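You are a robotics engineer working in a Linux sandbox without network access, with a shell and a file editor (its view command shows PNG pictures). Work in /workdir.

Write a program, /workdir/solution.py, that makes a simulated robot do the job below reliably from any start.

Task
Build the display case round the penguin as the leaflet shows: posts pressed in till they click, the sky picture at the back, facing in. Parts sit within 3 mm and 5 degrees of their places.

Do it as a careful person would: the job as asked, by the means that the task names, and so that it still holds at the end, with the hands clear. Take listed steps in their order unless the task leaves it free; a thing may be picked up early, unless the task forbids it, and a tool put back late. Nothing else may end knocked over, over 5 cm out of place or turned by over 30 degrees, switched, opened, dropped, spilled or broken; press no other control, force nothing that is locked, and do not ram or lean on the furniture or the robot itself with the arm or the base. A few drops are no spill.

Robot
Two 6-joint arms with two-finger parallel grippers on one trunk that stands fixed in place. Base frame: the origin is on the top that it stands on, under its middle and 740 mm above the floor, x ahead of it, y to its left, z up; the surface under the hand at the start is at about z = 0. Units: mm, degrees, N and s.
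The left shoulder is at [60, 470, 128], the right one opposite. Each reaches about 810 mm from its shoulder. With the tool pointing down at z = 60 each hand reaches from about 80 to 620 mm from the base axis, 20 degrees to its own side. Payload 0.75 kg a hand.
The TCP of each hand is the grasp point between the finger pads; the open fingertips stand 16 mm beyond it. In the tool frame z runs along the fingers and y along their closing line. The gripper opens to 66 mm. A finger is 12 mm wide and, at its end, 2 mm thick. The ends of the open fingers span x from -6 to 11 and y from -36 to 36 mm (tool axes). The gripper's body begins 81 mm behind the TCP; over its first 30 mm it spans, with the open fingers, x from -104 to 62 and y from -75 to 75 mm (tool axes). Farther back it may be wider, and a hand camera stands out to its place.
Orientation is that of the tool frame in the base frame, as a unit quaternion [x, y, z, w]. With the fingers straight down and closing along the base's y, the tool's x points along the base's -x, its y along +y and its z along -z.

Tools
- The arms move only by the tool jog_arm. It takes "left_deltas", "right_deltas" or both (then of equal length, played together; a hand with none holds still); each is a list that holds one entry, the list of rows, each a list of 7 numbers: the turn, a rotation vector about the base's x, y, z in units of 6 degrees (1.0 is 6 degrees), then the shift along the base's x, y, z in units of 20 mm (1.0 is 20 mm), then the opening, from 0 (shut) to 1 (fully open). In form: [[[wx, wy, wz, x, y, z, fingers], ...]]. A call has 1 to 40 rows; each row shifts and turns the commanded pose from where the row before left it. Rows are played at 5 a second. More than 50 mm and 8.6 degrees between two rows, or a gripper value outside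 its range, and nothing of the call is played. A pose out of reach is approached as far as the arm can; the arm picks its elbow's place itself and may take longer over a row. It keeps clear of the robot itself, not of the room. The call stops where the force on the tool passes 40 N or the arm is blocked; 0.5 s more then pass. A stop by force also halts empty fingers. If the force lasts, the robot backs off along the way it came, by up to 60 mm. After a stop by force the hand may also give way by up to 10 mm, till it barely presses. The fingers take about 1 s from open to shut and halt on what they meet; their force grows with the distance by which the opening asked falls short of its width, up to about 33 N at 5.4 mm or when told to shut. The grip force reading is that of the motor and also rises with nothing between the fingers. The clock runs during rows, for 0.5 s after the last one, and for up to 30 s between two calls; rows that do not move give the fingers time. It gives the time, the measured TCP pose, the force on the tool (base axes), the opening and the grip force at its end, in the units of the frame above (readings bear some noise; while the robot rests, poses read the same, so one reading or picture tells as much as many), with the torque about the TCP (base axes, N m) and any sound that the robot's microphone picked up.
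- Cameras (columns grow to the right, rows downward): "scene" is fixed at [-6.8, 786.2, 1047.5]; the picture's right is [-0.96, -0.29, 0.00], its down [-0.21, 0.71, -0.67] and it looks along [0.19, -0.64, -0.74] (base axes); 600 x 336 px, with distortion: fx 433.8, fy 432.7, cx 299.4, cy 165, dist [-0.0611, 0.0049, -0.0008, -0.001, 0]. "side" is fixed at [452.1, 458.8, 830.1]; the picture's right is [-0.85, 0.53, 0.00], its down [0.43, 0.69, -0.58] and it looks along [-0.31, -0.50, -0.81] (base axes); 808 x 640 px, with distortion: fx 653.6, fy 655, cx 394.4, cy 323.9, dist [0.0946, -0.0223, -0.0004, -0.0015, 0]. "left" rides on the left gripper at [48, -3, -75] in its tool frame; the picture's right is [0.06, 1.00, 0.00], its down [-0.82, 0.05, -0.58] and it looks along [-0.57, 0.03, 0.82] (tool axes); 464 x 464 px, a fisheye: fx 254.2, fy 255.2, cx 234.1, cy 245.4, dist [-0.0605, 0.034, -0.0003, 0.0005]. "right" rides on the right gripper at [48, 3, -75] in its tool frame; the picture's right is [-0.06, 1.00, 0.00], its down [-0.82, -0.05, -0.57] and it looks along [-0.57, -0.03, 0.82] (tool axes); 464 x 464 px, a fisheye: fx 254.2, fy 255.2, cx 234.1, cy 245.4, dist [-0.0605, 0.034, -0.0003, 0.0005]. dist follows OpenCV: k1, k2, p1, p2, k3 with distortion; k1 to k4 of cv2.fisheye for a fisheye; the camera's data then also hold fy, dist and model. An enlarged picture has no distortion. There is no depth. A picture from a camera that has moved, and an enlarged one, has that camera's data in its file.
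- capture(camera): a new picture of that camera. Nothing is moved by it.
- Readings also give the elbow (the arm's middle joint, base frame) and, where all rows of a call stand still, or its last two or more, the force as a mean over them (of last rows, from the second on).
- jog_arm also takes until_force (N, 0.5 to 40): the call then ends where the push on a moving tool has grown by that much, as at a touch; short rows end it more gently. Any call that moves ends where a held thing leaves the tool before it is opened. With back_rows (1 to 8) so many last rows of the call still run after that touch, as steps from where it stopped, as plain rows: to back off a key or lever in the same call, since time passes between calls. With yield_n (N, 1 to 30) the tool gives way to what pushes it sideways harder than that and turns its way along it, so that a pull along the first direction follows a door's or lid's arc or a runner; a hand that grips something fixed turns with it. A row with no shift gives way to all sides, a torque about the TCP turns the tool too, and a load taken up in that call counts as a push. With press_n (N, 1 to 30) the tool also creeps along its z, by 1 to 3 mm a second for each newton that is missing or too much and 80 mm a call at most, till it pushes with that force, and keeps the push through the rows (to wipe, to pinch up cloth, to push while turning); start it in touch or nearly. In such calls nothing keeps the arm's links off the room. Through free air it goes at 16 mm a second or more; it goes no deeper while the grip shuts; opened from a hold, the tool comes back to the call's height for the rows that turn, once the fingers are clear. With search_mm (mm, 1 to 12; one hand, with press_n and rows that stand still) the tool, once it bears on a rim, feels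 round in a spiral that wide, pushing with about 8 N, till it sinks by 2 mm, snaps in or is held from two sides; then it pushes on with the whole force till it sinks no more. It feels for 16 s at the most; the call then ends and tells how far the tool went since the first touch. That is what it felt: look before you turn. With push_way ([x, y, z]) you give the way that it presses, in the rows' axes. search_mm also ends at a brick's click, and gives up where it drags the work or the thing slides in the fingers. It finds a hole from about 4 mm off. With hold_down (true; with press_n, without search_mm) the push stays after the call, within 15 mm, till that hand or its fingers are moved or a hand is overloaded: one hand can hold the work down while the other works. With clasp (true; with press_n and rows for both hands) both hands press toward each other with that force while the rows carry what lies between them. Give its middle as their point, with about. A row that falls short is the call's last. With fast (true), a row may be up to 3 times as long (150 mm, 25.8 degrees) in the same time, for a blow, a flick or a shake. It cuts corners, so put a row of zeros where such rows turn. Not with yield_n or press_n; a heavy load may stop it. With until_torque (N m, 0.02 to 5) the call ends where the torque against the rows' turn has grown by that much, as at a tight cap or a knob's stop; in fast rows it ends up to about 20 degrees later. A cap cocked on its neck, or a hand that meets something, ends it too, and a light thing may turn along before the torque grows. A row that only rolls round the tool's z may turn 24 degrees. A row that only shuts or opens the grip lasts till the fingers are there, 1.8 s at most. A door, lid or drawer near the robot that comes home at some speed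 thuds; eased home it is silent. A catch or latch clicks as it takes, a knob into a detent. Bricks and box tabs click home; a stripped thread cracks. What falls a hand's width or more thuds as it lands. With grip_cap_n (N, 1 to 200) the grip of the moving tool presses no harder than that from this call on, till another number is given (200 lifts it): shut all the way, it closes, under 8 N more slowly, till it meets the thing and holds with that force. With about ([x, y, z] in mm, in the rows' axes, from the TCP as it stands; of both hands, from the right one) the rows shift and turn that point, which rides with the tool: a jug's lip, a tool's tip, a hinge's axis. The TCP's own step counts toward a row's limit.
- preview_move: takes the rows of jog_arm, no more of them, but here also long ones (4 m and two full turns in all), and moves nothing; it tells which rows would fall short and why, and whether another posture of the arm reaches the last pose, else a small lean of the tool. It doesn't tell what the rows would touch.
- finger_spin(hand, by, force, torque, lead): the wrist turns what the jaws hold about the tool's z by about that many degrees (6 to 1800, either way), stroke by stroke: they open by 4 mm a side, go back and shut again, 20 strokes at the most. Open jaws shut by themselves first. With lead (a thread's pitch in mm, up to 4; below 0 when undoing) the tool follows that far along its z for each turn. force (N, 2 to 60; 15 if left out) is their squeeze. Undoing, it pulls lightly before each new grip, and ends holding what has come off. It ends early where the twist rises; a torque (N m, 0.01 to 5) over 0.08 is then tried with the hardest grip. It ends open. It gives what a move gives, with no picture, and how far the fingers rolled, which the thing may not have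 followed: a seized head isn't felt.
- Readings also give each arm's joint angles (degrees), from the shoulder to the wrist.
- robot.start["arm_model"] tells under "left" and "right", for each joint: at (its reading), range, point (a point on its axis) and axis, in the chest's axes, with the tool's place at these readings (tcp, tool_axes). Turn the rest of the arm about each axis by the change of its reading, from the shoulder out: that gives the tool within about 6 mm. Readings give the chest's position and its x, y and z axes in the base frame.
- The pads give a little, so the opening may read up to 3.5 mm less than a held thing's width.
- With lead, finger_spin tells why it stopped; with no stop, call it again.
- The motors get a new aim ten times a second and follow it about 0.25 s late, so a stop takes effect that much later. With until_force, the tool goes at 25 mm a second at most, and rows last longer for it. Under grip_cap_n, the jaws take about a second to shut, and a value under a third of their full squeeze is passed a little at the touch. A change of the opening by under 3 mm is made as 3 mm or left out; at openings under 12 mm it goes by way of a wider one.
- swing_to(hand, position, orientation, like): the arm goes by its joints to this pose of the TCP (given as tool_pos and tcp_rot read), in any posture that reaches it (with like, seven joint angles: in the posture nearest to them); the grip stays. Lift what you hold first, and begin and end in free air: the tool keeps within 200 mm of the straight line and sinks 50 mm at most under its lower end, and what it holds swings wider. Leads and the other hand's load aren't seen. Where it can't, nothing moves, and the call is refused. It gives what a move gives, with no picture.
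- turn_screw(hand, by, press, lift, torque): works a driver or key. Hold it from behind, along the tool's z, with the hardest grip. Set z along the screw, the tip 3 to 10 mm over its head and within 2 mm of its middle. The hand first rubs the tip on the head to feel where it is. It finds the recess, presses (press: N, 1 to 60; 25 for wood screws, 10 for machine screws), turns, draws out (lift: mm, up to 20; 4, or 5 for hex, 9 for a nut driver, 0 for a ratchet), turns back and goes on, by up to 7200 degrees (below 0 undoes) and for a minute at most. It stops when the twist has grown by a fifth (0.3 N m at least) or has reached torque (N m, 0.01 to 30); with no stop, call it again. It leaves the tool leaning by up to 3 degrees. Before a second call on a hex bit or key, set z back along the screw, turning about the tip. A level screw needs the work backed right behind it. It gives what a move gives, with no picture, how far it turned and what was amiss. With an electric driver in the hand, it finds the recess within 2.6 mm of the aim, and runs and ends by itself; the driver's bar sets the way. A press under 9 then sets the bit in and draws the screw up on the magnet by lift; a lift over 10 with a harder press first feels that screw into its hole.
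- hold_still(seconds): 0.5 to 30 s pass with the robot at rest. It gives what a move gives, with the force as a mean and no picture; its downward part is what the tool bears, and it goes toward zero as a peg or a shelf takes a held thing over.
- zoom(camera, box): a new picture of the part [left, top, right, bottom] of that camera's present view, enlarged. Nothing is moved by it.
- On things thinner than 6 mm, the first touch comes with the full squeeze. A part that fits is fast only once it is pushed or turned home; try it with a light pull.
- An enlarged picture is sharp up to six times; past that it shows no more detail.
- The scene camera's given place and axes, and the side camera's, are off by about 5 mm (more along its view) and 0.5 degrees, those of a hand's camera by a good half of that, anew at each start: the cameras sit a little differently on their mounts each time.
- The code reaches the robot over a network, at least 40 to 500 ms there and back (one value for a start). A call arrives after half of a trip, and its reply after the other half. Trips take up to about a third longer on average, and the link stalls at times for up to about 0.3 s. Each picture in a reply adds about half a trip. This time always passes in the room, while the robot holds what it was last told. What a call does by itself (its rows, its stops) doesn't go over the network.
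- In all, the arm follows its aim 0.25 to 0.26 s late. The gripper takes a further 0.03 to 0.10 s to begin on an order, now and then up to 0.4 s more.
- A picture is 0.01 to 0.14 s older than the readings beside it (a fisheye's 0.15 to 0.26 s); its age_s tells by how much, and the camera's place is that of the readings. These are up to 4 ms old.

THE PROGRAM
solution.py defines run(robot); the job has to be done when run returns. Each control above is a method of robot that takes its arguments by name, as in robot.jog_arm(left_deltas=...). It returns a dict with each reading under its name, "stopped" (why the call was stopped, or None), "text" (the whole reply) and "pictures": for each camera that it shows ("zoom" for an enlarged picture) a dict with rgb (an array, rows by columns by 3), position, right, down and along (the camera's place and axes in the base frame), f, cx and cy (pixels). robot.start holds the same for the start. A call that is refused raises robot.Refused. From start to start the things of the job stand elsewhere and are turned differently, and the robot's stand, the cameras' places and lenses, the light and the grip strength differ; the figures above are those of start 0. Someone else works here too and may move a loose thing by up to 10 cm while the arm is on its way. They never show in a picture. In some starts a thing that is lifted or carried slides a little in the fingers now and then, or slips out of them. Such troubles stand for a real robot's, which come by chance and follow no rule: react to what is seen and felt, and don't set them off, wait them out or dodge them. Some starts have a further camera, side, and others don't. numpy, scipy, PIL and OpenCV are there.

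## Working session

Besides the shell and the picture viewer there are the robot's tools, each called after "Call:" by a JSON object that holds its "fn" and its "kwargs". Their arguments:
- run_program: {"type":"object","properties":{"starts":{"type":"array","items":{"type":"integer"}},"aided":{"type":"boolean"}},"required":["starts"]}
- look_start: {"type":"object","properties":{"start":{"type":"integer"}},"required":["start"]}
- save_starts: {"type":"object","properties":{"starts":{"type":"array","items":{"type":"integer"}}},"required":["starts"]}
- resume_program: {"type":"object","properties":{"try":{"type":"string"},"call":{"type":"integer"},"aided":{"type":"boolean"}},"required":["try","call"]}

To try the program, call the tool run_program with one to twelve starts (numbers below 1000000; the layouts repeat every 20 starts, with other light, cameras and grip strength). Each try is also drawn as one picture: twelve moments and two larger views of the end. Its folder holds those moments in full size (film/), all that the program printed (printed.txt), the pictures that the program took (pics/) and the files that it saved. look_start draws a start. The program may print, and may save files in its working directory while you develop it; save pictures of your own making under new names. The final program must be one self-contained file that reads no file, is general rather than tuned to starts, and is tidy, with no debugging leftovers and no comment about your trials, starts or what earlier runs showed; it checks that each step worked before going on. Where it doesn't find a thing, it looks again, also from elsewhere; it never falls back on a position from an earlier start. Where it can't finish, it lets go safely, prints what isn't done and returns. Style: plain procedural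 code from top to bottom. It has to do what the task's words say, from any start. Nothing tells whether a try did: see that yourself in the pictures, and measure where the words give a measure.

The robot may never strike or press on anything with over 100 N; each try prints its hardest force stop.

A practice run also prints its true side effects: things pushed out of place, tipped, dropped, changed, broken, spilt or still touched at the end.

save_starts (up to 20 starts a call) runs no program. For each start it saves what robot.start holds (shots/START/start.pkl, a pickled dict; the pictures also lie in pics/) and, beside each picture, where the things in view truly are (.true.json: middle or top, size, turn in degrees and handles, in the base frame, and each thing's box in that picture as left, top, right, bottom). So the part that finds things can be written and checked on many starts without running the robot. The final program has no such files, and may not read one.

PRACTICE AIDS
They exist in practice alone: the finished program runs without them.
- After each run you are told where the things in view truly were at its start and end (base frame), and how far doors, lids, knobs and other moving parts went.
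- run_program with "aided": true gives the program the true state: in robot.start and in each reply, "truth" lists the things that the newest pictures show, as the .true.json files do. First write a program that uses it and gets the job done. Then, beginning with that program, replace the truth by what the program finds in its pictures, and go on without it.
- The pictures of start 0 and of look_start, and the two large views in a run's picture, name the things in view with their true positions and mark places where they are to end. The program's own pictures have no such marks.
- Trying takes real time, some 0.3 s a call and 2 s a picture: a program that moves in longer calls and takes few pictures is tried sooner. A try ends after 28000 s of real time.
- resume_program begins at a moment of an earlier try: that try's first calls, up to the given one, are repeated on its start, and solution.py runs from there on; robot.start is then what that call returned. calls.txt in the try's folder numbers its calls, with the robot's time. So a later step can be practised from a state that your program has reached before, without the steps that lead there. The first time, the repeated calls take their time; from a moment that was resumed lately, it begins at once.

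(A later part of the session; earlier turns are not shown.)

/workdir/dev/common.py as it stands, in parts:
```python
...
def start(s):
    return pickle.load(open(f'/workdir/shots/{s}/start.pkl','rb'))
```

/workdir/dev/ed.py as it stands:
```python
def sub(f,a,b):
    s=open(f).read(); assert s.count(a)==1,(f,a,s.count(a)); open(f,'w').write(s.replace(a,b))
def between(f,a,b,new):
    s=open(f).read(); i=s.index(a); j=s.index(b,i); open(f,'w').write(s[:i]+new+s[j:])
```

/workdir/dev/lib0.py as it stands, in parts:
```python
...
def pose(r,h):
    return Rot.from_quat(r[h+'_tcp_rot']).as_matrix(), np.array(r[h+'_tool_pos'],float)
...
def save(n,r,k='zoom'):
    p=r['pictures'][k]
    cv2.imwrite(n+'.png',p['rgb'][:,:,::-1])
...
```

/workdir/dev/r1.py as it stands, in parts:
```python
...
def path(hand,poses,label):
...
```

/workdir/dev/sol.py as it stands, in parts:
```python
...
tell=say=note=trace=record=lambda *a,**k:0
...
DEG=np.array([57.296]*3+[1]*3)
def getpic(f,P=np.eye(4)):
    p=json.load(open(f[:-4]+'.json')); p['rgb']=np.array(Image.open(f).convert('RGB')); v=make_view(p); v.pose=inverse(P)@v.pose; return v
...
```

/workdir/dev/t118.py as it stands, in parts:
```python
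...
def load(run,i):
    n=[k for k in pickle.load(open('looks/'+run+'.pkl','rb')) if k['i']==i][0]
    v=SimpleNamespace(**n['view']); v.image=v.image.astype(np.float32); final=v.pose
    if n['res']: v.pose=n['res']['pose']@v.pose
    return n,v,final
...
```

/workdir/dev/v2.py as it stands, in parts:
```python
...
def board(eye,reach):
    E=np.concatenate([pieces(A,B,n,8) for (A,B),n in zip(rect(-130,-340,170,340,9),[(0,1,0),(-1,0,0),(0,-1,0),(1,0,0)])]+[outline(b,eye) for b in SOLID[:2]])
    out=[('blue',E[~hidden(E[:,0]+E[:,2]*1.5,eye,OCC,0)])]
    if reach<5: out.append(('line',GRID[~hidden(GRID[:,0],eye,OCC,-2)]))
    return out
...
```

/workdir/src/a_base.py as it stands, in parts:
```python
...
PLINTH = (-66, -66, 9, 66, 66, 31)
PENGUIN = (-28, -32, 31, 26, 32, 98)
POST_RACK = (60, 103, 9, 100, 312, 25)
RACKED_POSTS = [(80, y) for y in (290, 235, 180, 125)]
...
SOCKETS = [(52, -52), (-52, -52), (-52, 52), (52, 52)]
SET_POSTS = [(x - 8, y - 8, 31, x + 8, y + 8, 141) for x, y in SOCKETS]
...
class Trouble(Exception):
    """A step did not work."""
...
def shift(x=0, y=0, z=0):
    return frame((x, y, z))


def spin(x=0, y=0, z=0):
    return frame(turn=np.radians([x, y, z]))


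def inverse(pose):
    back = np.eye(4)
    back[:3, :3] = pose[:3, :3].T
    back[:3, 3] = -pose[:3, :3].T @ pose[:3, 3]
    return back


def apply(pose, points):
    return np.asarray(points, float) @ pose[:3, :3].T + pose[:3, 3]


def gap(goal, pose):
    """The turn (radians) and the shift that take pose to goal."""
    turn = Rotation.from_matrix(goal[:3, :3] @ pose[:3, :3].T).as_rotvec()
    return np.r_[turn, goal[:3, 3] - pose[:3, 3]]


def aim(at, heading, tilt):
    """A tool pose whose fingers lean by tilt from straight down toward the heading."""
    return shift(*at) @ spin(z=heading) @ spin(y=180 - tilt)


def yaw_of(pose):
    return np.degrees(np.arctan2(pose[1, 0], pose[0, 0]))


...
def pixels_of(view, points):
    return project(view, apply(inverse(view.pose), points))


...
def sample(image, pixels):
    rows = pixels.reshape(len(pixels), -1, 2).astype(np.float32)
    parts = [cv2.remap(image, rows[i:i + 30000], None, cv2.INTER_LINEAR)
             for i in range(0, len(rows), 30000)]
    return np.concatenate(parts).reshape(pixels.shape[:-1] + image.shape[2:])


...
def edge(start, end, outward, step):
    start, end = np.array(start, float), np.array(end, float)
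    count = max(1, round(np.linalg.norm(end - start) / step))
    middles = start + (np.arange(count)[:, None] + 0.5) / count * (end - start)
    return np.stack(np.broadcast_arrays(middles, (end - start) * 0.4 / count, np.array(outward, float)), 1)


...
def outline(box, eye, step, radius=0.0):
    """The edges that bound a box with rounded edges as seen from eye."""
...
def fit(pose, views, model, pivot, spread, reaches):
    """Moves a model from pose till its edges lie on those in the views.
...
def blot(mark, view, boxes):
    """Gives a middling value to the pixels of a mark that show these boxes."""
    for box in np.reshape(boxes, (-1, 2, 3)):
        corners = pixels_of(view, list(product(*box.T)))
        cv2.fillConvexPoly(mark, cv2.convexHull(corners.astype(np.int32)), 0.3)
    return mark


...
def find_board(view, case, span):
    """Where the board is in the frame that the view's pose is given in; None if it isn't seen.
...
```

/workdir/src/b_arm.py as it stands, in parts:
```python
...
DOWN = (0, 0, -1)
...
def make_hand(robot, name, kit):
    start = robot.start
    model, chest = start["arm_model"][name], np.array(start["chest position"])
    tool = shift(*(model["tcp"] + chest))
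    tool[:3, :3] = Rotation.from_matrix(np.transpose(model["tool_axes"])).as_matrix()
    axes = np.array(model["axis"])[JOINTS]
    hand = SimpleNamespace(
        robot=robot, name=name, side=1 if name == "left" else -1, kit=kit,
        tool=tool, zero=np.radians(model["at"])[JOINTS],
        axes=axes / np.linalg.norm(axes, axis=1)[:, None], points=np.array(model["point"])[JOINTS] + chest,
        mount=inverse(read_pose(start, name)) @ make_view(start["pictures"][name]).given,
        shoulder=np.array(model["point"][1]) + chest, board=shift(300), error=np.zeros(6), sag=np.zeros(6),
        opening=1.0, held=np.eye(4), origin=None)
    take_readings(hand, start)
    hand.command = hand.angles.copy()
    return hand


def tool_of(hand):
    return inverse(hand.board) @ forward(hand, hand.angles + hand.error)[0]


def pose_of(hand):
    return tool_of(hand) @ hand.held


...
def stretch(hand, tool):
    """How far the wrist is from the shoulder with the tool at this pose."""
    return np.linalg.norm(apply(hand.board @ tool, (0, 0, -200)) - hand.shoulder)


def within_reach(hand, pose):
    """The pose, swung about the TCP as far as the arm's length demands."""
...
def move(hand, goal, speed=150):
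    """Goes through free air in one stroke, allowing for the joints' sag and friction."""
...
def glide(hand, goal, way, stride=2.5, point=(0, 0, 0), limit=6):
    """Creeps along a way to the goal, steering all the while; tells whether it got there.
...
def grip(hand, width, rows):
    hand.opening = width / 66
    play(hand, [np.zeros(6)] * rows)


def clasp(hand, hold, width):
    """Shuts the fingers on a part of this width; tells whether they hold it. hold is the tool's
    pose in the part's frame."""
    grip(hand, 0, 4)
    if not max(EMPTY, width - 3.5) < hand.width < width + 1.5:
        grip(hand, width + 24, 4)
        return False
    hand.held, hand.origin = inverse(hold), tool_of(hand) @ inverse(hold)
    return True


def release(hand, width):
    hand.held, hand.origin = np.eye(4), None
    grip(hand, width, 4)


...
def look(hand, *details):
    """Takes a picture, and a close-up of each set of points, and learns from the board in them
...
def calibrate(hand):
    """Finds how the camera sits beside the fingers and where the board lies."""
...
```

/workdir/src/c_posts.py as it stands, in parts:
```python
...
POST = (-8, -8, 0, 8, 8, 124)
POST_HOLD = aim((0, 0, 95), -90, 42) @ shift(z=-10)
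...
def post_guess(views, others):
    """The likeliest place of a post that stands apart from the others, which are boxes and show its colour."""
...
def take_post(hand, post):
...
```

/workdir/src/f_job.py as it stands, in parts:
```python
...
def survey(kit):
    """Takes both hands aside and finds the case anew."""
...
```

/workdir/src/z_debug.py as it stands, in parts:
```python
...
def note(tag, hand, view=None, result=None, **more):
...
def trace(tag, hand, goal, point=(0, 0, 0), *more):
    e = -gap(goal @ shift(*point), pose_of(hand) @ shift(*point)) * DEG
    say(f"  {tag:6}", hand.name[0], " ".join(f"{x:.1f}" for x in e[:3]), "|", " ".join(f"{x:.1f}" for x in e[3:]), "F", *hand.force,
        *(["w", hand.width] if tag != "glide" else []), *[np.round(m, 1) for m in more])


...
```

```bash
cd /workdir/src; cat mk; cat z_debug.py; cat x16.py; cat c_posts.py | sed -n 50,140p; python3 - <<'E'
import pickle,glob
f=sorted(glob.glob('/workdir/shots/*/start.pkl'))[0]
s=pickle.load(open(f,'rb'))
for k,v in s['arm_model']['left'].items(): print(k,v)
E
```

```text
#!/bin/bash
# mk [extra.py] : debug build ; mk final : stripped build
cd /workdir/src
if [ "$1" = final ]; then cat a_base.py b_arm.py c_posts.py d_panes.py e_lid.py f_job.py | grep -vE '^\s*(say|tell|note|trace|record)\(|# debug$' > ../solution.py
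else cat a_base.py b_arm.py c_posts.py d_panes.py e_lid.py f_job.py z_debug.py $1 > ../solution.py; fi
python3 ../dev/lint.py ../solution.py


import pickle
np.set_printoptions(precision=2, suppress=True, linewidth=200)
NOTES = []
DEG = np.array([57.296] * 3 + [1] * 3)
DEBUG = SimpleNamespace(calls=0, clock=0.0, hands={})


class Counted:
    def __init__(self, robot):
        self.inner = robot

    def __getattr__(self, name):
        thing = getattr(self.inner, name)
        if name in ("start", "Refused"):
            return thing

        def call(**arguments):
            DEBUG.calls += 1
            return thing(**arguments)
        return call


def record(hand, reply):
    DEBUG.clock = reply["clock"]
    DEBUG.hands[hand.name] = hand
    hand.reply = {k: v for k, v in reply.items() if k not in ("pictures", "truth")}
    if reply.get("heard") or reply.get("stopped"):
        say("   !!", hand.name, reply.get("heard"), reply.get("stopped"))


def note(tag, hand, view=None, result=None, **more):
    entry = dict(tag=tag, hand=hand.name, clock=DEBUG.clock, call=DEBUG.calls, pose=tool_of(hand), mount=hand.mount,
                 width=hand.width, held=hand.held, case=hand.kit.case, **more)
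    if view is not None:
        entry["view"] = {**vars(view), "image": view.image.astype(np.uint8)}
    if result is not None:
        entry["result"] = {k: v for k, v in vars(result).items() if k != "found"}
    NOTES.append(entry)


def say(*words):
    with open("say.txt", "a") as f:
        print(f"{DEBUG.calls:4d} {DEBUG.clock:5.0f} n{len(NOTES) - 1:<3d}", *words, file=f)


def trace(tag, hand, goal, point=(0, 0, 0), *more):
    e = -gap(goal @ shift(*point), pose_of(hand) @ shift(*point)) * DEG
    say(f"  {tag:6}", hand.name[0], " ".join(f"{x:.1f}" for x in e[:3]), "|", " ".join(f"{x:.1f}" for x in e[3:]), "F", *hand.force,
        *(["w", hand.width] if tag != "glide" else []), *[np.round(m, 1) for m in more])


def tell(tag, result, reference):
    say(tag, gap(result.pose, reference) * DEG, f"e {result.edges} {result.edge_share:.2f}")


plain_run = run


def run(robot):
    try:
        plain_run(Counted(robot))
    finally:
        pickle.dump(dict(notes=NOTES), open("notes.pkl", "wb"))


def extra(kit, views):
    pass


plain_make_hand = make_hand


def make_hand(robot, name, kit):
    first = pickle.load(open("/workdir/shots/616/start.pkl", "rb"))
    hand = plain_make_hand(SimpleNamespace(start=first), name, kit)
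    hand.robot = robot
    hand.angles = np.radians(robot.start[name + "_joint angles"])[JOINTS]
    take_readings(hand, robot.start)
    hand.command = hand.angles.copy()
    hand.board = shift(275)
    return hand


def build(kit, undone):
    left, right = kit.hands
    notes = pickle.load(open("/workdir/runs/047_start616/notes.pkl", "rb"))["notes"]
    for hand in kit.hands:
        hand.mount = [n["mount"] for n in notes if n["hand"] == hand.name][-1]
        look(hand)
    kit.overview = [SimpleNamespace(**{**v, "image": v["image"].astype(np.float32)})
                    for n in notes if n["tag"] == "overview" for v in n["views"]]
    kit.racked = {RACKED_PANES[2]}
    kit.posts = list(SET_POSTS)
    survey(kit)
    for place, side in ((RACKED_PANES[1], "right"), (RACKED_PANES[2], "front")):
        watcher = persist(kit, fit_pane, left, right, place, side)
        persist(kit, check_pane, watcher, side)
    persist(kit, fit_the_lid, left, right)
    persist(kit, check_lid, left, right)
    tell("case", result, kit.case)
    if result.edges < 15 or result.edge_share < 0.55:
        return False
    kit.case = result.pose
    return True


def see_case(hand, *points):
    """Follows small shifts of the plinth. Gives a close-up of it and of the points."""
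    kit = hand.kit
    corners = apply(kit.case, [(x, y, z) for x in (-70, 70) for y in (-70, 70) for z in (9, 70)])
    view = look(hand, [*corners, *points])[1]
    result = fit_plinth(kit, kit.case, [view], 14)
    tell("case", result, kit.case)
    if result.edges < 15 or result.edge_share < 0.55:
        raise Trouble("the plinth is not to be seen")
    kit.case = result.pose
    return view


# ---------------------------------------------------------------- the posts
# A post's frame has its origin in the middle of its foot.

POST = (-8, -8, 0, 8, 8, 124)
POST_HOLD = aim((0, 0, 95), -90, 42) @ shift(z=-10)
POST_LEAN = spin(x=-4.5, y=-4.5)
POST_SHAFT = [(x, y, z) for x in (-5.5, 5.5) for y in (-5.5, 5.5) for z in range(40, 66, 2)]


def post_model(eye, reach):
    """The lower part of a post: its outline and, if one faces the eye, a groove."""
    body = outline(POST, eye, 4, 0.5)
    bearing = np.degrees(np.arctan2(eye[1], eye[0]))
    facing = 90 * round(bearing / 90)
    groove = np.concatenate([edge((8, 2.2 * side, 16), (8, 2.2 * side, 72), (0, side, 0), 8) for side in (1, -1)])
    model = [("any", body[body[:, 0, 2] < 72])]
    return model + [("dark", groove @ spin(z=facing)[:3, :3].T)] * int(abs(bearing - facing) < 15)


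def see_held_post(hand, other):
    """Finds, from both hands' cameras, how the post sits in the fingers; tells whether it could."""
    ends = [(0, 0, -25), (0, 0, 75)]
    views = [see_case(other, *apply(pose_of(hand), ends)), look(hand, apply(pose_of(hand), ends))[1]]
    hand.kit.case = fit_plinth(hand.kit, hand.kit.case, views, 6).pose
    tool = tool_of(hand)
    gripped = tool @ inverse(POST_HOLD)
    marked = [(view, likeness(view, apply(pose_of(hand), POST_SHAFT))) for view in views]
    guess, clearness = find_slid(gripped, tool, post_model, marked, (-3, -1.5, 0, 1.5, 3))
    result = fit(guess, views, post_model, apply(guess, (0, 0, 90)), (1.5, 0.5, 0.4, 0.4, 1.5, 1.5), (3, 2, 1.2, 0.8))
    tell(f"post {clearness:.2f}", result, gripped)
    note("post", hand, None, result)
    if clearness < 0.4 or result.edge_share < 0.65:
        return False
    hand.held = inverse(tool) @ result.pose
    return True


def post_guess(views, others):
    """The likeliest place of a post that stands apart from the others, which are boxes and show its colour."""
    feet = np.stack(np.meshgrid(np.arange(-120, 161, 3), np.arange(-110, 331, 3), (9, 17, 25, 31)), -1).reshape(-1, 3)
    shafts = (np.reshape(others, (-1, 1, 2, 3)).mean(2) + POST_SHAFT - (0, 0, 40)).reshape(-1, 3)
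    probes = [(0, aside, z, weight) for z in range(8, 121, 14)
              for aside, weight in ((-5, 1 / 18), (5, 1 / 18), (-15, -0.7 / 18), (15, -0.7 / 18))]
    scores = np.zeros((len(views), len(feet)))
    for view, score in zip(views, scores):
        metal = blot(likeness(view, shafts), view, others)
        toward = (view.pose[:3, 3] - feet) * (1, 1, 0)
        toward /= np.linalg.norm(toward, axis=1)[:, None]
        across = np.cross(toward, DOWN)
        for near, aside, z, weight in (*probes, (16, 0, 0, -0.15), (-18, 0, 124, -0.15)):
            score += weight * sample(metal, pixels_of(view, feet + near * toward + aside * across + (0, 0, z)))
    return shift(*feet[np.argmax(scores.min(0) + scores.mean(0))])


def find_post(hand, holes):
    """The pose of a post that stands in one of these holes or wherever it has dropped to.
    If none is seen, the first hole is the place to feel for it."""
    def model(eye, reach):
        return [("any", outline(POST, eye, 4, 0.5))]

    kit = hand.kit
    feet = [(*place, 9) for place in RACKED_POSTS if place in kit.racked]
    feet += [apply(kit.case, (x + 8, y + 8, 17)) for x, y, *_ in kit.posts]
    spots = [aim((0, 230, 275), -90, 10), aim((-90, 200, 260), -30, 10)]
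    views, close_ups = [], []
    for spot in spots:
        move(hand, spot)
        views += look(hand)
    guess = post_guess(views, [np.tile(foot, 2) + POST for foot in feet])
    say("STRAY guess", guess[:3, 3])
    note("stray0", hand, views[0], None, feet=feet)
at [51.18, 12.08, 0.0, 73.56, 0.04, 95.29, 50.9]
range [[-175.0, 175.0], [-104.0, 70.0], [0.0, 0.0], [2.0, 178.0], [-175.0, 175.0], [-105.0, 126.0], [-175.0, 175.0]]
point [[60.0, 470.0, -48.0], [60.0, 470.0, 0.0], [60.0, 470.0, 0.0], [135.9, 375.7, 280.9], [260.9, 220.3, 296.1], [323.4, 142.7, 303.7], [322.3, 144.0, 199.0]]
axis [[0.0, 0.0, -1.0], [0.7791, 0.6269, 0.0], [0.0, 0.0, 0.0], [0.7791, 0.6269, 0.0], [-0.6251, 0.7768, -0.0759], [0.7791, 0.6269, -0.0006], [0.0107, -0.0123, 0.9999]]
slides [False, False, False, False, False, False, False]
tcp [321.4, 145.1, 104.0]
tool_axes [[-0.9999, 0.004, 0.0099], [0.0042, 0.9999, 0.0123], [-0.0099, 0.0123, -0.9999]]
```

```bash
cd /workdir; cat > dev/t130.py <<'E'
import json, cv2, numpy as np
from PIL import Image
out=[]
for run,off in (('050_start705',(325,50)),('050_start700',(275,0))):
    import os
    cam='side' if os.path.exists(f'runs/{run}/pics/000_side.png') else 'scene'
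    for cam in ('scene',cam):
        j=json.load(open(f'runs/{run}/pics/000_{cam}.json')); im=np.array(Image.open(f'runs/{run}/pics/000_{cam}.png').convert('RGB'))
        R=np.array([j['right'],j['down'],j['along']]); p=np.array(j['position'])
        xs=np.arange(450,-350,-2.); ys=np.arange(750,-450,-2.)
        X,Y=np.meshgrid(xs,ys,indexing='ij')
        P=np.stack([X+off[0],Y+off[1],0*X],-1)-p
        C=P@R.T
        u=C[...,0]/C[...,2]*j['f']+j['cx']; v=C[...,1]/C[...,2]*j.get('fy',j['f'])+j['cy']
        r=cv2.remap(im,u.astype('f'),v.astype('f'),cv2.INTER_LINEAR)
        for x in range(-300,401,100):
            cv2.line(r,(0,(450-x)//2),(600,(450-x)//2),(255,0,0),1); cv2.putText(r,str(x),(0,(450-x)//2),0,.4,(255,255,0))
        for y in range(-400,701,100):
            cv2.line(r,((750-y)//2,0),((750-y)//2,400),(255,0,0),1); cv2.putText(r,str(y),((750-y)//2,10),0,.4,(255,255,0))
        out.append(r)
Image.fromarray(np.vstack([np.hstack(out[:2]),np.hstack(out[2:])])).save('dev/m130.png')
E
python3 dev/t130.py; cat dev/sol.py dev/common.py | head -60; cat src/x15.py; sed -n 140,260p src/c_posts.py
```

```text
import glob,json,sys,os,pickle
from PIL import Image
src=''.join(open('/workdir/src/'+f).read() for f in 'a_base.py b_arm.py c_posts.py d_panes.py e_lid.py f_job.py'.split())
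exec(src)
tell=say=note=trace=record=lambda *a,**k:0
np.set_printoptions(precision=2, suppress=True, linewidth=200)
DEG=np.array([57.296]*3+[1]*3)
def getpic(f,P=np.eye(4)):
    p=json.load(open(f[:-4]+'.json')); p['rgb']=np.array(Image.open(f).convert('RGB')); v=make_view(p); v.pose=inverse(P)@v.pose; return v
def board_origin(D):
    for f in sorted(glob.glob(D+'/pics/*_left.png'))[1:4]:
        v=getpic(f,shift(300)); b=find_board(v,np.eye(4),108)
        if b is not None:
            x,y,_=v.pose[:3,3]-(inverse(b.pose)@v.pose)[:3,3]
            return shift(275+50*round((x+25)/50),50*round(y/50))
def drawbox(im,v,pose,box,col,s=1):
    c=np.array(box,float).reshape(2,3)
    for a in range(3):
        i,j=(a+1)%3,(a+2)%3
        for p in (0,1):
            for q in (0,1):
                A=c[0].copy();A[i]=c[p,i];A[j]=c[q,j];B=A.copy();B[a]=c[1,a]
                px=(pixels_of(v,apply(pose,np.linspace(A,B,12)))+.5)*s-.5
                cv2.polylines(im,[(px*8).astype(np.int32)],False,col,1,cv2.LINE_AA,3)
def bgr(v,s=1): return cv2.resize(np.ascontiguousarray(v.image.astype(np.uint8)[...,::-1]),None,fx=s,fy=s,interpolation=cv2.INTER_CUBIC)
def sheet(ims,cols=4,name='t.png'):
    ims=list(ims)+[np.zeros_like(ims[0])]*(-len(ims)%cols)
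    cv2.imwrite('/workdir/dev/'+name,np.vstack([np.hstack(ims[i:i+cols]) for i in range(0,len(ims),cols)]))
import json,glob,pickle,numpy as np
def truth(s):
    T={}
    for f in sorted(glob.glob(f'/workdir/shots/{s}/pics/*.true.json')):
        for t in json.load(open(f))['things']:
            t={k:v for k,v in t.items() if k!='box'}
            T[json.dumps(t)]=t
    return list(T.values())
def start(s):
    return pickle.load(open(f'/workdir/shots/{s}/start.pkl','rb'))


RNG = np.random.default_rng()
PLAN = dict(done=set(), known=None)
plain_fit_pane, plain_find_pane = fit_pane, find_pane


def random_spot(hand):
    while True:
        zone = RNG.choice(["behind", "between", "table", "front"], p=[0.5, 0.15, 0.2, 0.15])
        low, high, z = dict(behind=((119, -115), (123, 45), 9), between=((-75, -119), (100, -117), 9),
                            table=((-200, -260), (-185, -70), 0), front=((-112, -60), (-108, 40), 9))[zone]
        yaw = RNG.uniform(60, 120) + RNG.choice([0, 180]) if zone == "front" else RNG.uniform(0, 360)
        spot = shift(*RNG.uniform(low, high), z) @ spin(z=yaw)
        flip = 180 * (apply(inverse(hand.board @ spot), hand.shoulder)[0] > 0)
        if min(stretch(hand, shift(z=45) @ spot @ aim((0, 0, 94), flip, t)) for t in (0, 10, 20)) < 575:
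            return zone, spot, flip


def fit_pane(left, right, place, side):
    kit = left.kit
    if place not in PLAN["done"]:
        PLAN["done"].add(place)
        park(left)
        park(right)
        zone, spot, flip = random_spot(right)
        tilt = min((0, 10, 20), key=lambda t: max(stretch(right, shift(z=45) @ spot @ aim((0, 0, 94), flip, t)), 570))
        pane = racked_pane(right, place)
        hold = aim((0, 0, 94), flip, tilt)
        move(right, shift(*place, 160) @ spin(z=20 + flip) @ hold)
        for height in (110, 45):
            move(right, shift(z=height) @ pane @ hold, 100)
            look(right)
        grip(right, 30, 2)
        glide(right, pane @ hold, DOWN, 6)
        grip(right, 8, 3)
        if not clasp(right, hold, 3):
            raise Trouble("harness could not grip")
        kit.racked.discard(place)
        move(right, shift(z=35) @ pane, 40)
        for pose in (shift(z=150) @ pane, shift(*place, 163) @ spin(z=20 + flip), shift(z=155) @ spot):
            move(right, within_reach(right, pose))
        for height in (80, 25):
            move(right, within_reach(right, shift(z=height) @ spot), 80)
            look(right)
        glide(right, shift(z=1.5) @ spot, DOWN, 3, limit=5)
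        PLAN["known"] = pose_of(right)
        say("   !! INJECT", side, zone, tilt, gap(pose_of(right), np.eye(4)) * DEG)
        right.held, right.origin = np.eye(4), None
        grip(right, 30, 6)
        move(right, within_reach(right, shift(z=45) @ pose_of(right)), 40)
        move(right, within_reach(right, shift(z=110) @ pose_of(right)), 80)
        raise Trouble("injected slip")
    return plain_fit_pane(left, right, place, side)


def extra(kit, views):
    if PLAN["known"] is not None:
        corners = apply(PLAN["known"], [(x, 0, z) for x in (-60, 60) for z in (-15, 120)])
        for hand, view in zip(kit.hands, views):
            note("strayzoom", hand, close_up(hand, view, corners))


def build(kit, undone):
    left, right = kit.hands
    calibrate(left)
    calibrate(right)
    sky = persist(kit, find_sky, right)
    clear = [place for place in RACKED_PANES if place != sky]
    survey(kit)
    for place, (x, y), post in zip(RACKED_POSTS, SOCKETS, SET_POSTS):
        persist(kit, fit_post, left, right, place, shift(x, y, 31))
        kit.posts.append(post)
    survey(kit)
    kit.overview = persist(kit, overlook, kit)
    for place, side in ((sky, "back"), (clear[2], "left"), (clear[0], "right"), (clear[1], "front")):
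        for go in range(3):
            try:
                fit_pane(left, right, place, side)
                say("   !! DONE", side)
                break
            except Trouble as trouble:
                say("RETRY", trouble)
                survey(kit)
        else:
            say("   !! FAILED", side)
            if right.origin is not None or left.origin is not None:
                raise Trouble("harness ends")


def find_pane(kit, sky):
    pane = plain_find_pane(kit, sky)
    NOTES[-1]["known"] = PLAN["known"]
    say("   !! FOUND", None if pane is None else gap(inverse(PLAN["known"]) @ pane, np.eye(4)) * DEG)
    return pane
    note("stray0", hand, views[0], None, feet=feet)
    note("stray1", hand, views[1], None, feet=feet)
    for hole in holes:
        if np.linalg.norm(gap(hole, guess)[3:5]) < 8:
            return hole
    for spot in reversed(spots):
        move(hand, spot)
        close_ups.append(look(hand, apply(guess, [(0, 0, -20), (0, 0, 150)]))[1])
    note("stray2", hand, close_ups[0], None)
    note("stray3", hand, close_ups[1], None)
    results = [fit(guess @ spin(z=yaw), close_ups, model, guess[:3, 3], (0.01, 0.01, 8, 3, 3, 3), (8, 6, 4, 3, 2, 1.2))
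               for yaw in range(0, 90, 15)]
    result = max(results, key=lambda each: each.edge_share)
    tell("STRAY fit", result, np.eye(4))
    if result.edge_share < 0.8:
        return holes[0]
    return result.pose @ spin(z=-90 * round((yaw_of(result.pose) - 25) / 90))


def take_post(hand, post):
    for _ in range(3):
        move(hand, post @ shift(0, 30, 80) @ POST_HOLD)
        look(hand)
        grip(hand, 40, 1)
        move(hand, post @ shift(0, 20, 24) @ POST_HOLD, 80)
        look(hand)
        glide(hand, post @ POST_HOLD, post[:3, :3] @ (0, -20, -24), 6)
        grip(hand, 14, 4)
        if clasp(hand, POST_HOLD, 16):
            move(hand, shift(z=35) @ post, 40)
            move(hand, shift(z=161 - post[2, 3]) @ post)
            return
    raise Trouble("a post cannot be gripped")


def enter_socket(hand, socket):
    """Dips the low corner of a leaning post into the socket and slides it, barely pressing, into
    the socket's corner, where the foot drops in; tells whether it did."""
    above = socket @ shift(1.3, -0.9, 0) @ POST_LEAN
    if np.linalg.norm(miss_of(hand, above)[1][:2]) > 5:
        return False
    glide(hand, above, DOWN, 3, limit=5)
    for _ in range(12):
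        turn, miss = miss_of(hand, socket @ shift(-0.3, 0.7, 0) @ POST_LEAN)
        if miss[2] > 3:
            return glide(hand, socket @ shift(0.3, 0.2, -7) @ POST_LEAN, DOWN, 1.6, limit=9)
        nudge(hand, (*0.6 * miss[:2], np.clip(0.3 * (hand.force[2] - 5.5), -1, 0.6)), 0.3 * turn)
        trace("slide", hand, socket @ POST_LEAN)
    return False


def press_post(hand, socket):
    """Sets an entered post upright and presses it down till it clicks or slides in the fingers."""
    for _ in range(8):
        turn, miss = miss_of(hand, socket)
        if np.abs(turn).max() < 0.008:
            break
        nudge(hand, (*0.6 * miss[:2], -1.0 if miss[2] < 11 else 0), 0.6 * turn)
        trace("right", hand, socket)
    for force in range(6, 37, 3):
        upright = shift(z=-miss_of(hand, socket)[1][2]) @ socket
        bear_down(hand, angles_for(hand, upright), force)
        trace("press", hand, socket, (0, 0, 0), force)
        if hand.kit.clicked or miss_of(hand, socket)[1][2] > 17 or hand.force[2] > 32:
            break
    bear_down(hand, hand.angles, 0)


def set_post(hand, other, socket):
    """Puts the held post in a socket, presses it till it clicks and lets go."""
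    kit = hand.kit
    kit.clicked = False
    move(hand, kit.case @ shift(socket[0, 3], max(socket[1, 3], 0), 161))
    see_case(other)
    look(hand)
    for _ in range(4):
        move(hand, kit.case @ socket @ shift(z=42) @ POST_LEAN, 100)
        if not see_held_post(hand, other):
            say("NOT SEEN")
            move(other, shift(z=15) @ pose_of(other))
            continue
        glide(hand, kit.case @ socket @ shift(1.3, -0.9, 15) @ POST_LEAN, DOWN, 5)
        if see_held_post(hand, other) and enter_socket(hand, kit.case @ socket):
            press_post(hand, kit.case @ socket)
        if kit.clicked:
            break
        say("NOT IN")
    else:
        raise Trouble("a post does not click into its socket")
    release(hand, 40)
    move(hand, shift(0, 20, 90) @ pose_of(hand), 80)


def fit_post(left, right, place, socket):
    """Takes a post from its place in the rack, or from where an earlier go has left it, to its socket."""
    say("POST", socket[:2, 3])
    kit, (x, y, _) = left.kit, socket[:3, 3]
    watch(right, (x, y, 120), 105 if x > 0 and y > 0 else 62)
    if place in kit.racked:
        kit.racked.remove(place)
        kit.clicked = False
        take_post(left, shift(*place, 9))
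    elif left.origin is None:
        if kit.clicked:
            return
        take_post(left, find_post(left, [shift(*place, 9), kit.case @ socket @ shift(z=-7)]))
    set_post(left, right, socket)
```

View /workdir/dev/m130.png

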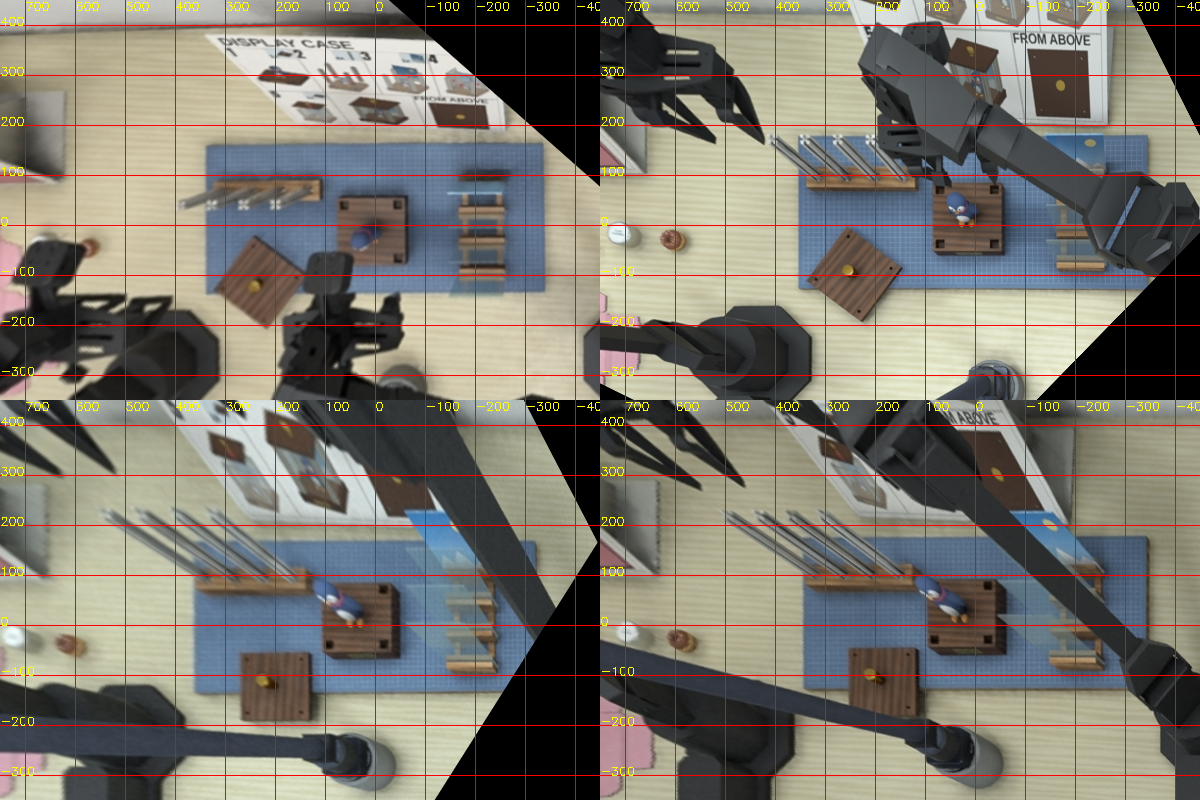

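```bash
cd /workdir/src; PYTHONPATH=../dev python3 - <<'E'
from ed import *
sub('b_arm.py','''    hand.held, hand.origin = inverse(hold), tool_of(hand) @ inverse(hold)''','''    hand.hold, hand.held, hand.origin = hold, inverse(hold), tool_of(hand) @ inverse(hold)''')
sub('b_arm.py','''opening=1.0, held=np.eye(4), origin=None)''','''opening=1.0, hold=np.eye(4), held=np.eye(4), origin=None)''')
sub('c_posts.py','''gripped = tool @ inverse(POST_HOLD)''','''gripped = tool @ inverse(hand.hold)''')
sub('c_posts.py','''def find_post(hand, holes):''','''def standing_posts(kit):
    """The boxes of the posts in the rack and in the plinth."""
    feet = [(*place, 9) for place in RACKED_POSTS if place in kit.racked]
    feet += [apply(kit.case, (x + 8, y + 8, 17)) for x, y, *_ in kit.posts]
    return [np.tile(foot, 2) + POST for foot in feet]


def find_post(hand, holes):''')
sub('c_posts.py','''    kit = hand.kit
    feet = [(*place, 9) for place in RACKED_POSTS if place in kit.racked]
    feet += [apply(kit.case, (x + 8, y + 8, 17)) for x, y, *_ in kit.posts]
    spots =''','''    spots =''')
sub('c_posts.py','''post_guess(views, [np.tile(foot, 2) + POST for foot in feet])''','''post_guess(views, standing_posts(hand.kit))''')
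sub('c_posts.py','''    note("stray0", hand, views[0], None, feet=feet)
    note("stray1", hand, views[1], None, feet=feet)
''','')
sub('c_posts.py','''def enter_socket(hand, socket):''','''def fallen_guess(view, others):
    """The likeliest place and heading of a lying post's groove, a dark line between two pale ones."""
    steps = np.arange(-330, 331, 1.5)
    grid = np.stack(np.meshgrid(steps, steps, [0]), -1)[:, :, 0]
    plane = shift(0, 180, 28)
    pale = sample(blot(view.image.min(2), view, others), pixels_of(view, apply(plane, grid))) * (steps < 190)
    guesses = []
    for yaw in range(0, 180, 2):
        turned = sample(pale, (apply(spin(z=yaw), grid)[..., :2] - steps[0]) / 1.5)
        beside = np.minimum(np.roll(turned, 3, 0), np.roll(turned, -3, 0))
        scores = cv2.blur(np.tanh((beside - turned) / 60), (73, 1))
        guesses.append((plane @ spin(z=yaw) @ shift(*grid.reshape(-1, 3)[scores.argmax()]), scores.max()))
    return max(guesses, key=lambda guess: guess[1])


def fallen_model(eye, reach):
    groove = np.concatenate([edge((2.2 * side, 8, 16), (2.2 * side, 8, 124), (side, 0, 0), 6) for side in (1, -1)])
    return [("any", outline(POST, eye, 4, 0.5)), ("dark", groove)]


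def find_fallen_post(hand):
    """The pose, y upward, of a post that has fallen over; None if none is seen."""
    guesses = []
    for spot in (aim((-60, 200, 250), 0, 0), aim((40, 330, 250), -90, 0)):
        move(hand, spot)
        view = look(hand)[0]
        guesses.append((*fallen_guess(view, standing_posts(hand.kit)), view.pose[:3, 3]))
        note("fallen_wide", hand, view, None, others=standing_posts(hand.kit))
        say("FALLEN guess", gap(guesses[-1][0], np.eye(4)) * DEG, guesses[-1][1])
    groove, clearness, eye = max(guesses, key=lambda guess: guess[1])
    if clearness < 0.3:
        return None
    views = []
    for aside in (-55, 55):
        move(hand, within_reach(hand, aim(apply(groove, (0, aside, 200)) + (-45, 45, 0), -45, 0)))
        views.append(look(hand, apply(groove, [(x, y, 0) for x in (-85, 85) for y in (-20, 20)]))[1])
        note("fallen_close", hand, views[-1], None, groove=groove, eye=eye)
    sight = (eye - groove[:3, 3]) / (eye[2] - groove[2, 3])
    results = [fit(shift(*rise * sight) @ groove @ spin(z=end) @ shift(-69, 0, -8) @ LYING, views, fallen_model,
                   groove[:3, 3], (6, 4, 1, 5, 5, 5), (8, 5, 3, 2, 1.2)) for end in (0, 180) for rise in (-10, 0, 10)]
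    result = max(results, key=lambda each: each.edges)
    tell("FALLEN fit", result, LYING)
    return result.pose if result.edge_share > 0.6 else None


def plan_fallen_post(hand, post):
    """The hold from above that keeps the gripper clearest of what stands round a lying post."""
    kit = hand.kit
    boxes = [POST_RACK, *standing_posts(kit), *(np.tile(kit.case[:3, 3], 2) + box for box in (PLINTH, PENGUIN))]
    points = np.concatenate([np.mgrid[x0:x1:5, y0:y1:5, z1:z0:-5].reshape(3, -1).T for x0, y0, z0, x1, y1, z1 in boxes])

    def cost(plan):
        height, tilt = plan
        tool = post @ post_hold(height, tilt)
        local = apply(inverse(tool), points)
        struck = sum(((local > box[:3]) & (local < box[3:])).all(1).sum() for box in GRIPPER)
        return 3 * struck + max(stretch(hand, tool), 560) + 0.1 * abs(height - 62) + 0.2 * abs(tilt - 90)

    say("FALLEN plan", min((cost(p), p) for p in product(range(14, 111, 8), range(66, 115, 8))))
    return post_hold(*min(product(range(14, 111, 8), range(66, 115, 8)), key=cost))


def pick_fallen_post(hand, post, hold):
    """Comes down on a lying post and lifts it. Where the wrist cannot roll far enough, the closing
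    fingers turn the post the rest of the way."""
    outward = apply(hand.board, post[:3, 3]) - hand.shoulder
    heading = np.degrees(np.arctan2(outward[1], outward[0]))
    roll = (yaw_of(post @ inverse(LYING)) - heading + 180) % 360 - 180
    tool = post @ hold
    tool = shift(*tool[:3, 3]) @ spin(z=np.clip(roll, -162, 162) - roll) @ shift(*-tool[:3, 3]) @ tool
    move(hand, within_reach(hand, aim((*tool[:2, 3], 190), heading, 0)))
    grip(hand, 38, 1)
    for height in (150, 70):
        move(hand, within_reach(hand, shift(z=height) @ tool), 100)
        look(hand)
    glide(hand, tool, DOWN, 6)
    trace("lying", hand, tool)
    grip(hand, 14, 4)
    if not clasp(hand, hold, 16):
        raise Trouble("a fallen post cannot be gripped")
    move(hand, shift(z=30) @ hand.origin, 40)
    move(hand, within_reach(hand, shift(z=150) @ hand.origin))


def raise_post(hand, post):
    """Lays a fallen post beside the board, where there is room to take it by its top, and sets it
    upright in the air."""
    pick_fallen_post(hand, post, plan_fallen_post(hand, post))
    for height in (160, 70):
        move(hand, shift(z=height) @ POST_BED)
        look(hand)
    glide(hand, POST_BED, DOWN, 6, (0, 0, 62))
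    trace("bed", hand, POST_BED)
    release(hand, 38)
    move(hand, shift(z=100) @ pose_of(hand), 80)
    pick_fallen_post(hand, POST_BED, post_hold(95, 52))
    move(hand, shift(60, 330, 161) @ spin(z=45))


def enter_socket(hand, socket):''')
sub('c_posts.py','''POST_SHAFT = [(x, y, z) for x in (-5.5, 5.5) for y in (-5.5, 5.5) for z in range(40, 66, 2)]
''','''POST_SHAFT = [(x, y, z) for x in (-5.5, 5.5) for y in (-5.5, 5.5) for z in range(40, 66, 2)]
LYING = spin(z=90) @ spin(x=90)
POST_BED = shift(-10, 380, 8) @ LYING
GRIPPER = [(-110, -80, -250, 68, 80, -76), (-14, -28, -76, 16, 28, 14)]


def post_hold(height, tilt):
    return aim((0, 1.5, height), -90, tilt) @ shift(z=-10)
''')
sub('c_posts.py','''        take_post(left, find_post(left, [shift(*place, 9), kit.case @ socket @ shift(z=-7)]))
''','''        fallen = find_fallen_post(left)
        if fallen is None:
            take_post(left, find_post(left, [shift(*place, 9), kit.case @ socket @ shift(z=-7)]))
        else:
            raise_post(left, fallen)
''')
E
cat > x17.py <<'E'


RNG = np.random.default_rng()
PLAN = dict(done=set())
plain_fit_post, plain_find_fallen = fit_post, find_fallen_post


def fit_post(left, right, place, socket):
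    kit = left.kit
    if place not in PLAN["done"]:
        PLAN["done"].add(place)
        kit.racked.remove(place)
        kit.clicked = False
        take_post(left, shift(*place, 9))
        goal = np.array([socket[0, 3], max(socket[1, 3], 0)])
        share = RNG.choice([0, RNG.uniform(0, 0.8)])
        xy = np.array(place) * (1 - share) + goal * share + RNG.uniform(-12, 12, 2)
        lean = RNG.uniform(0, 2 * np.pi)
        spot = shift(*xy, 161 if share else RNG.uniform(60, 161)) @ spin(x=7 * np.cos(lean), y=7 * np.sin(lean))
        move(left, spot)
        say("   !! INJECT", gap(spot, np.eye(4)) * DEG)
        release(left, 40)
        raise Trouble("injected slip")
    return plain_fit_post(left, right, place, socket)


def find_fallen_post(hand):
    post = plain_find_fallen(hand)
    reply = hand.robot.capture(camera="scene")
    things = [t for t in reply.get("truth", []) if "post" in str(t.get("name", t))]
    say("   !! TRUTH", hand.board[:2, 3], [{k: v for k, v in t.items() if k not in ("box", "name")} for t in things])
    say("   !! FOUND", None if post is None else (apply(post, (0, 0, 66)), post[:3, 2]))
    note("fallen_truth", hand, None, None, things=things, found=post, board=hand.board)
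    return post


def build(kit, undone):
    left, right = kit.hands
    calibrate(left)
    calibrate(right)
    survey(kit)
    for place, (x, y), post in zip(RACKED_POSTS, SOCKETS, SET_POSTS):
        for go in range(3):
            try:
                fit_post(left, right, place, shift(x, y, 31))
                say("   !! DONE")
                kit.posts.append(post)
                break
            except Trouble as trouble:
                say("RETRY", trouble)
                survey(kit)
        else:
            say("   !! FAILED")
            raise Trouble("harness ends")
E
./mk x17.py; cat > ../dev/t131.py <<'E'
exec(open('/workdir/dev/sol.py').read())
import time
D='/workdir/runs/050_start705'
for n in ('054_left','060_left'):
    v=getpic(f'{D}/pics/{n}.png',shift(325,50)); b=find_board(v,np.eye(4),108); v.pose=inverse(b.pose)@v.pose
    t=time.time(); g,s=fallen_guess(v,[np.tile((*p,9),2)+POST for p in RACKED_POSTS[1:]]); print(gap(g,np.eye(4))*DEG,s,time.time()-t)
E
python3 ../dev/t131.py
```

```text
unused []
long lines [1227, 1705, 1781]
[  0.     0.   130.    51.61 307.51  28.  ] 0.65955323 0.36890172958374023
[  0.     0.   136.    36.63 330.22  28.  ] 0.8263697 0.3966219425201416
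```

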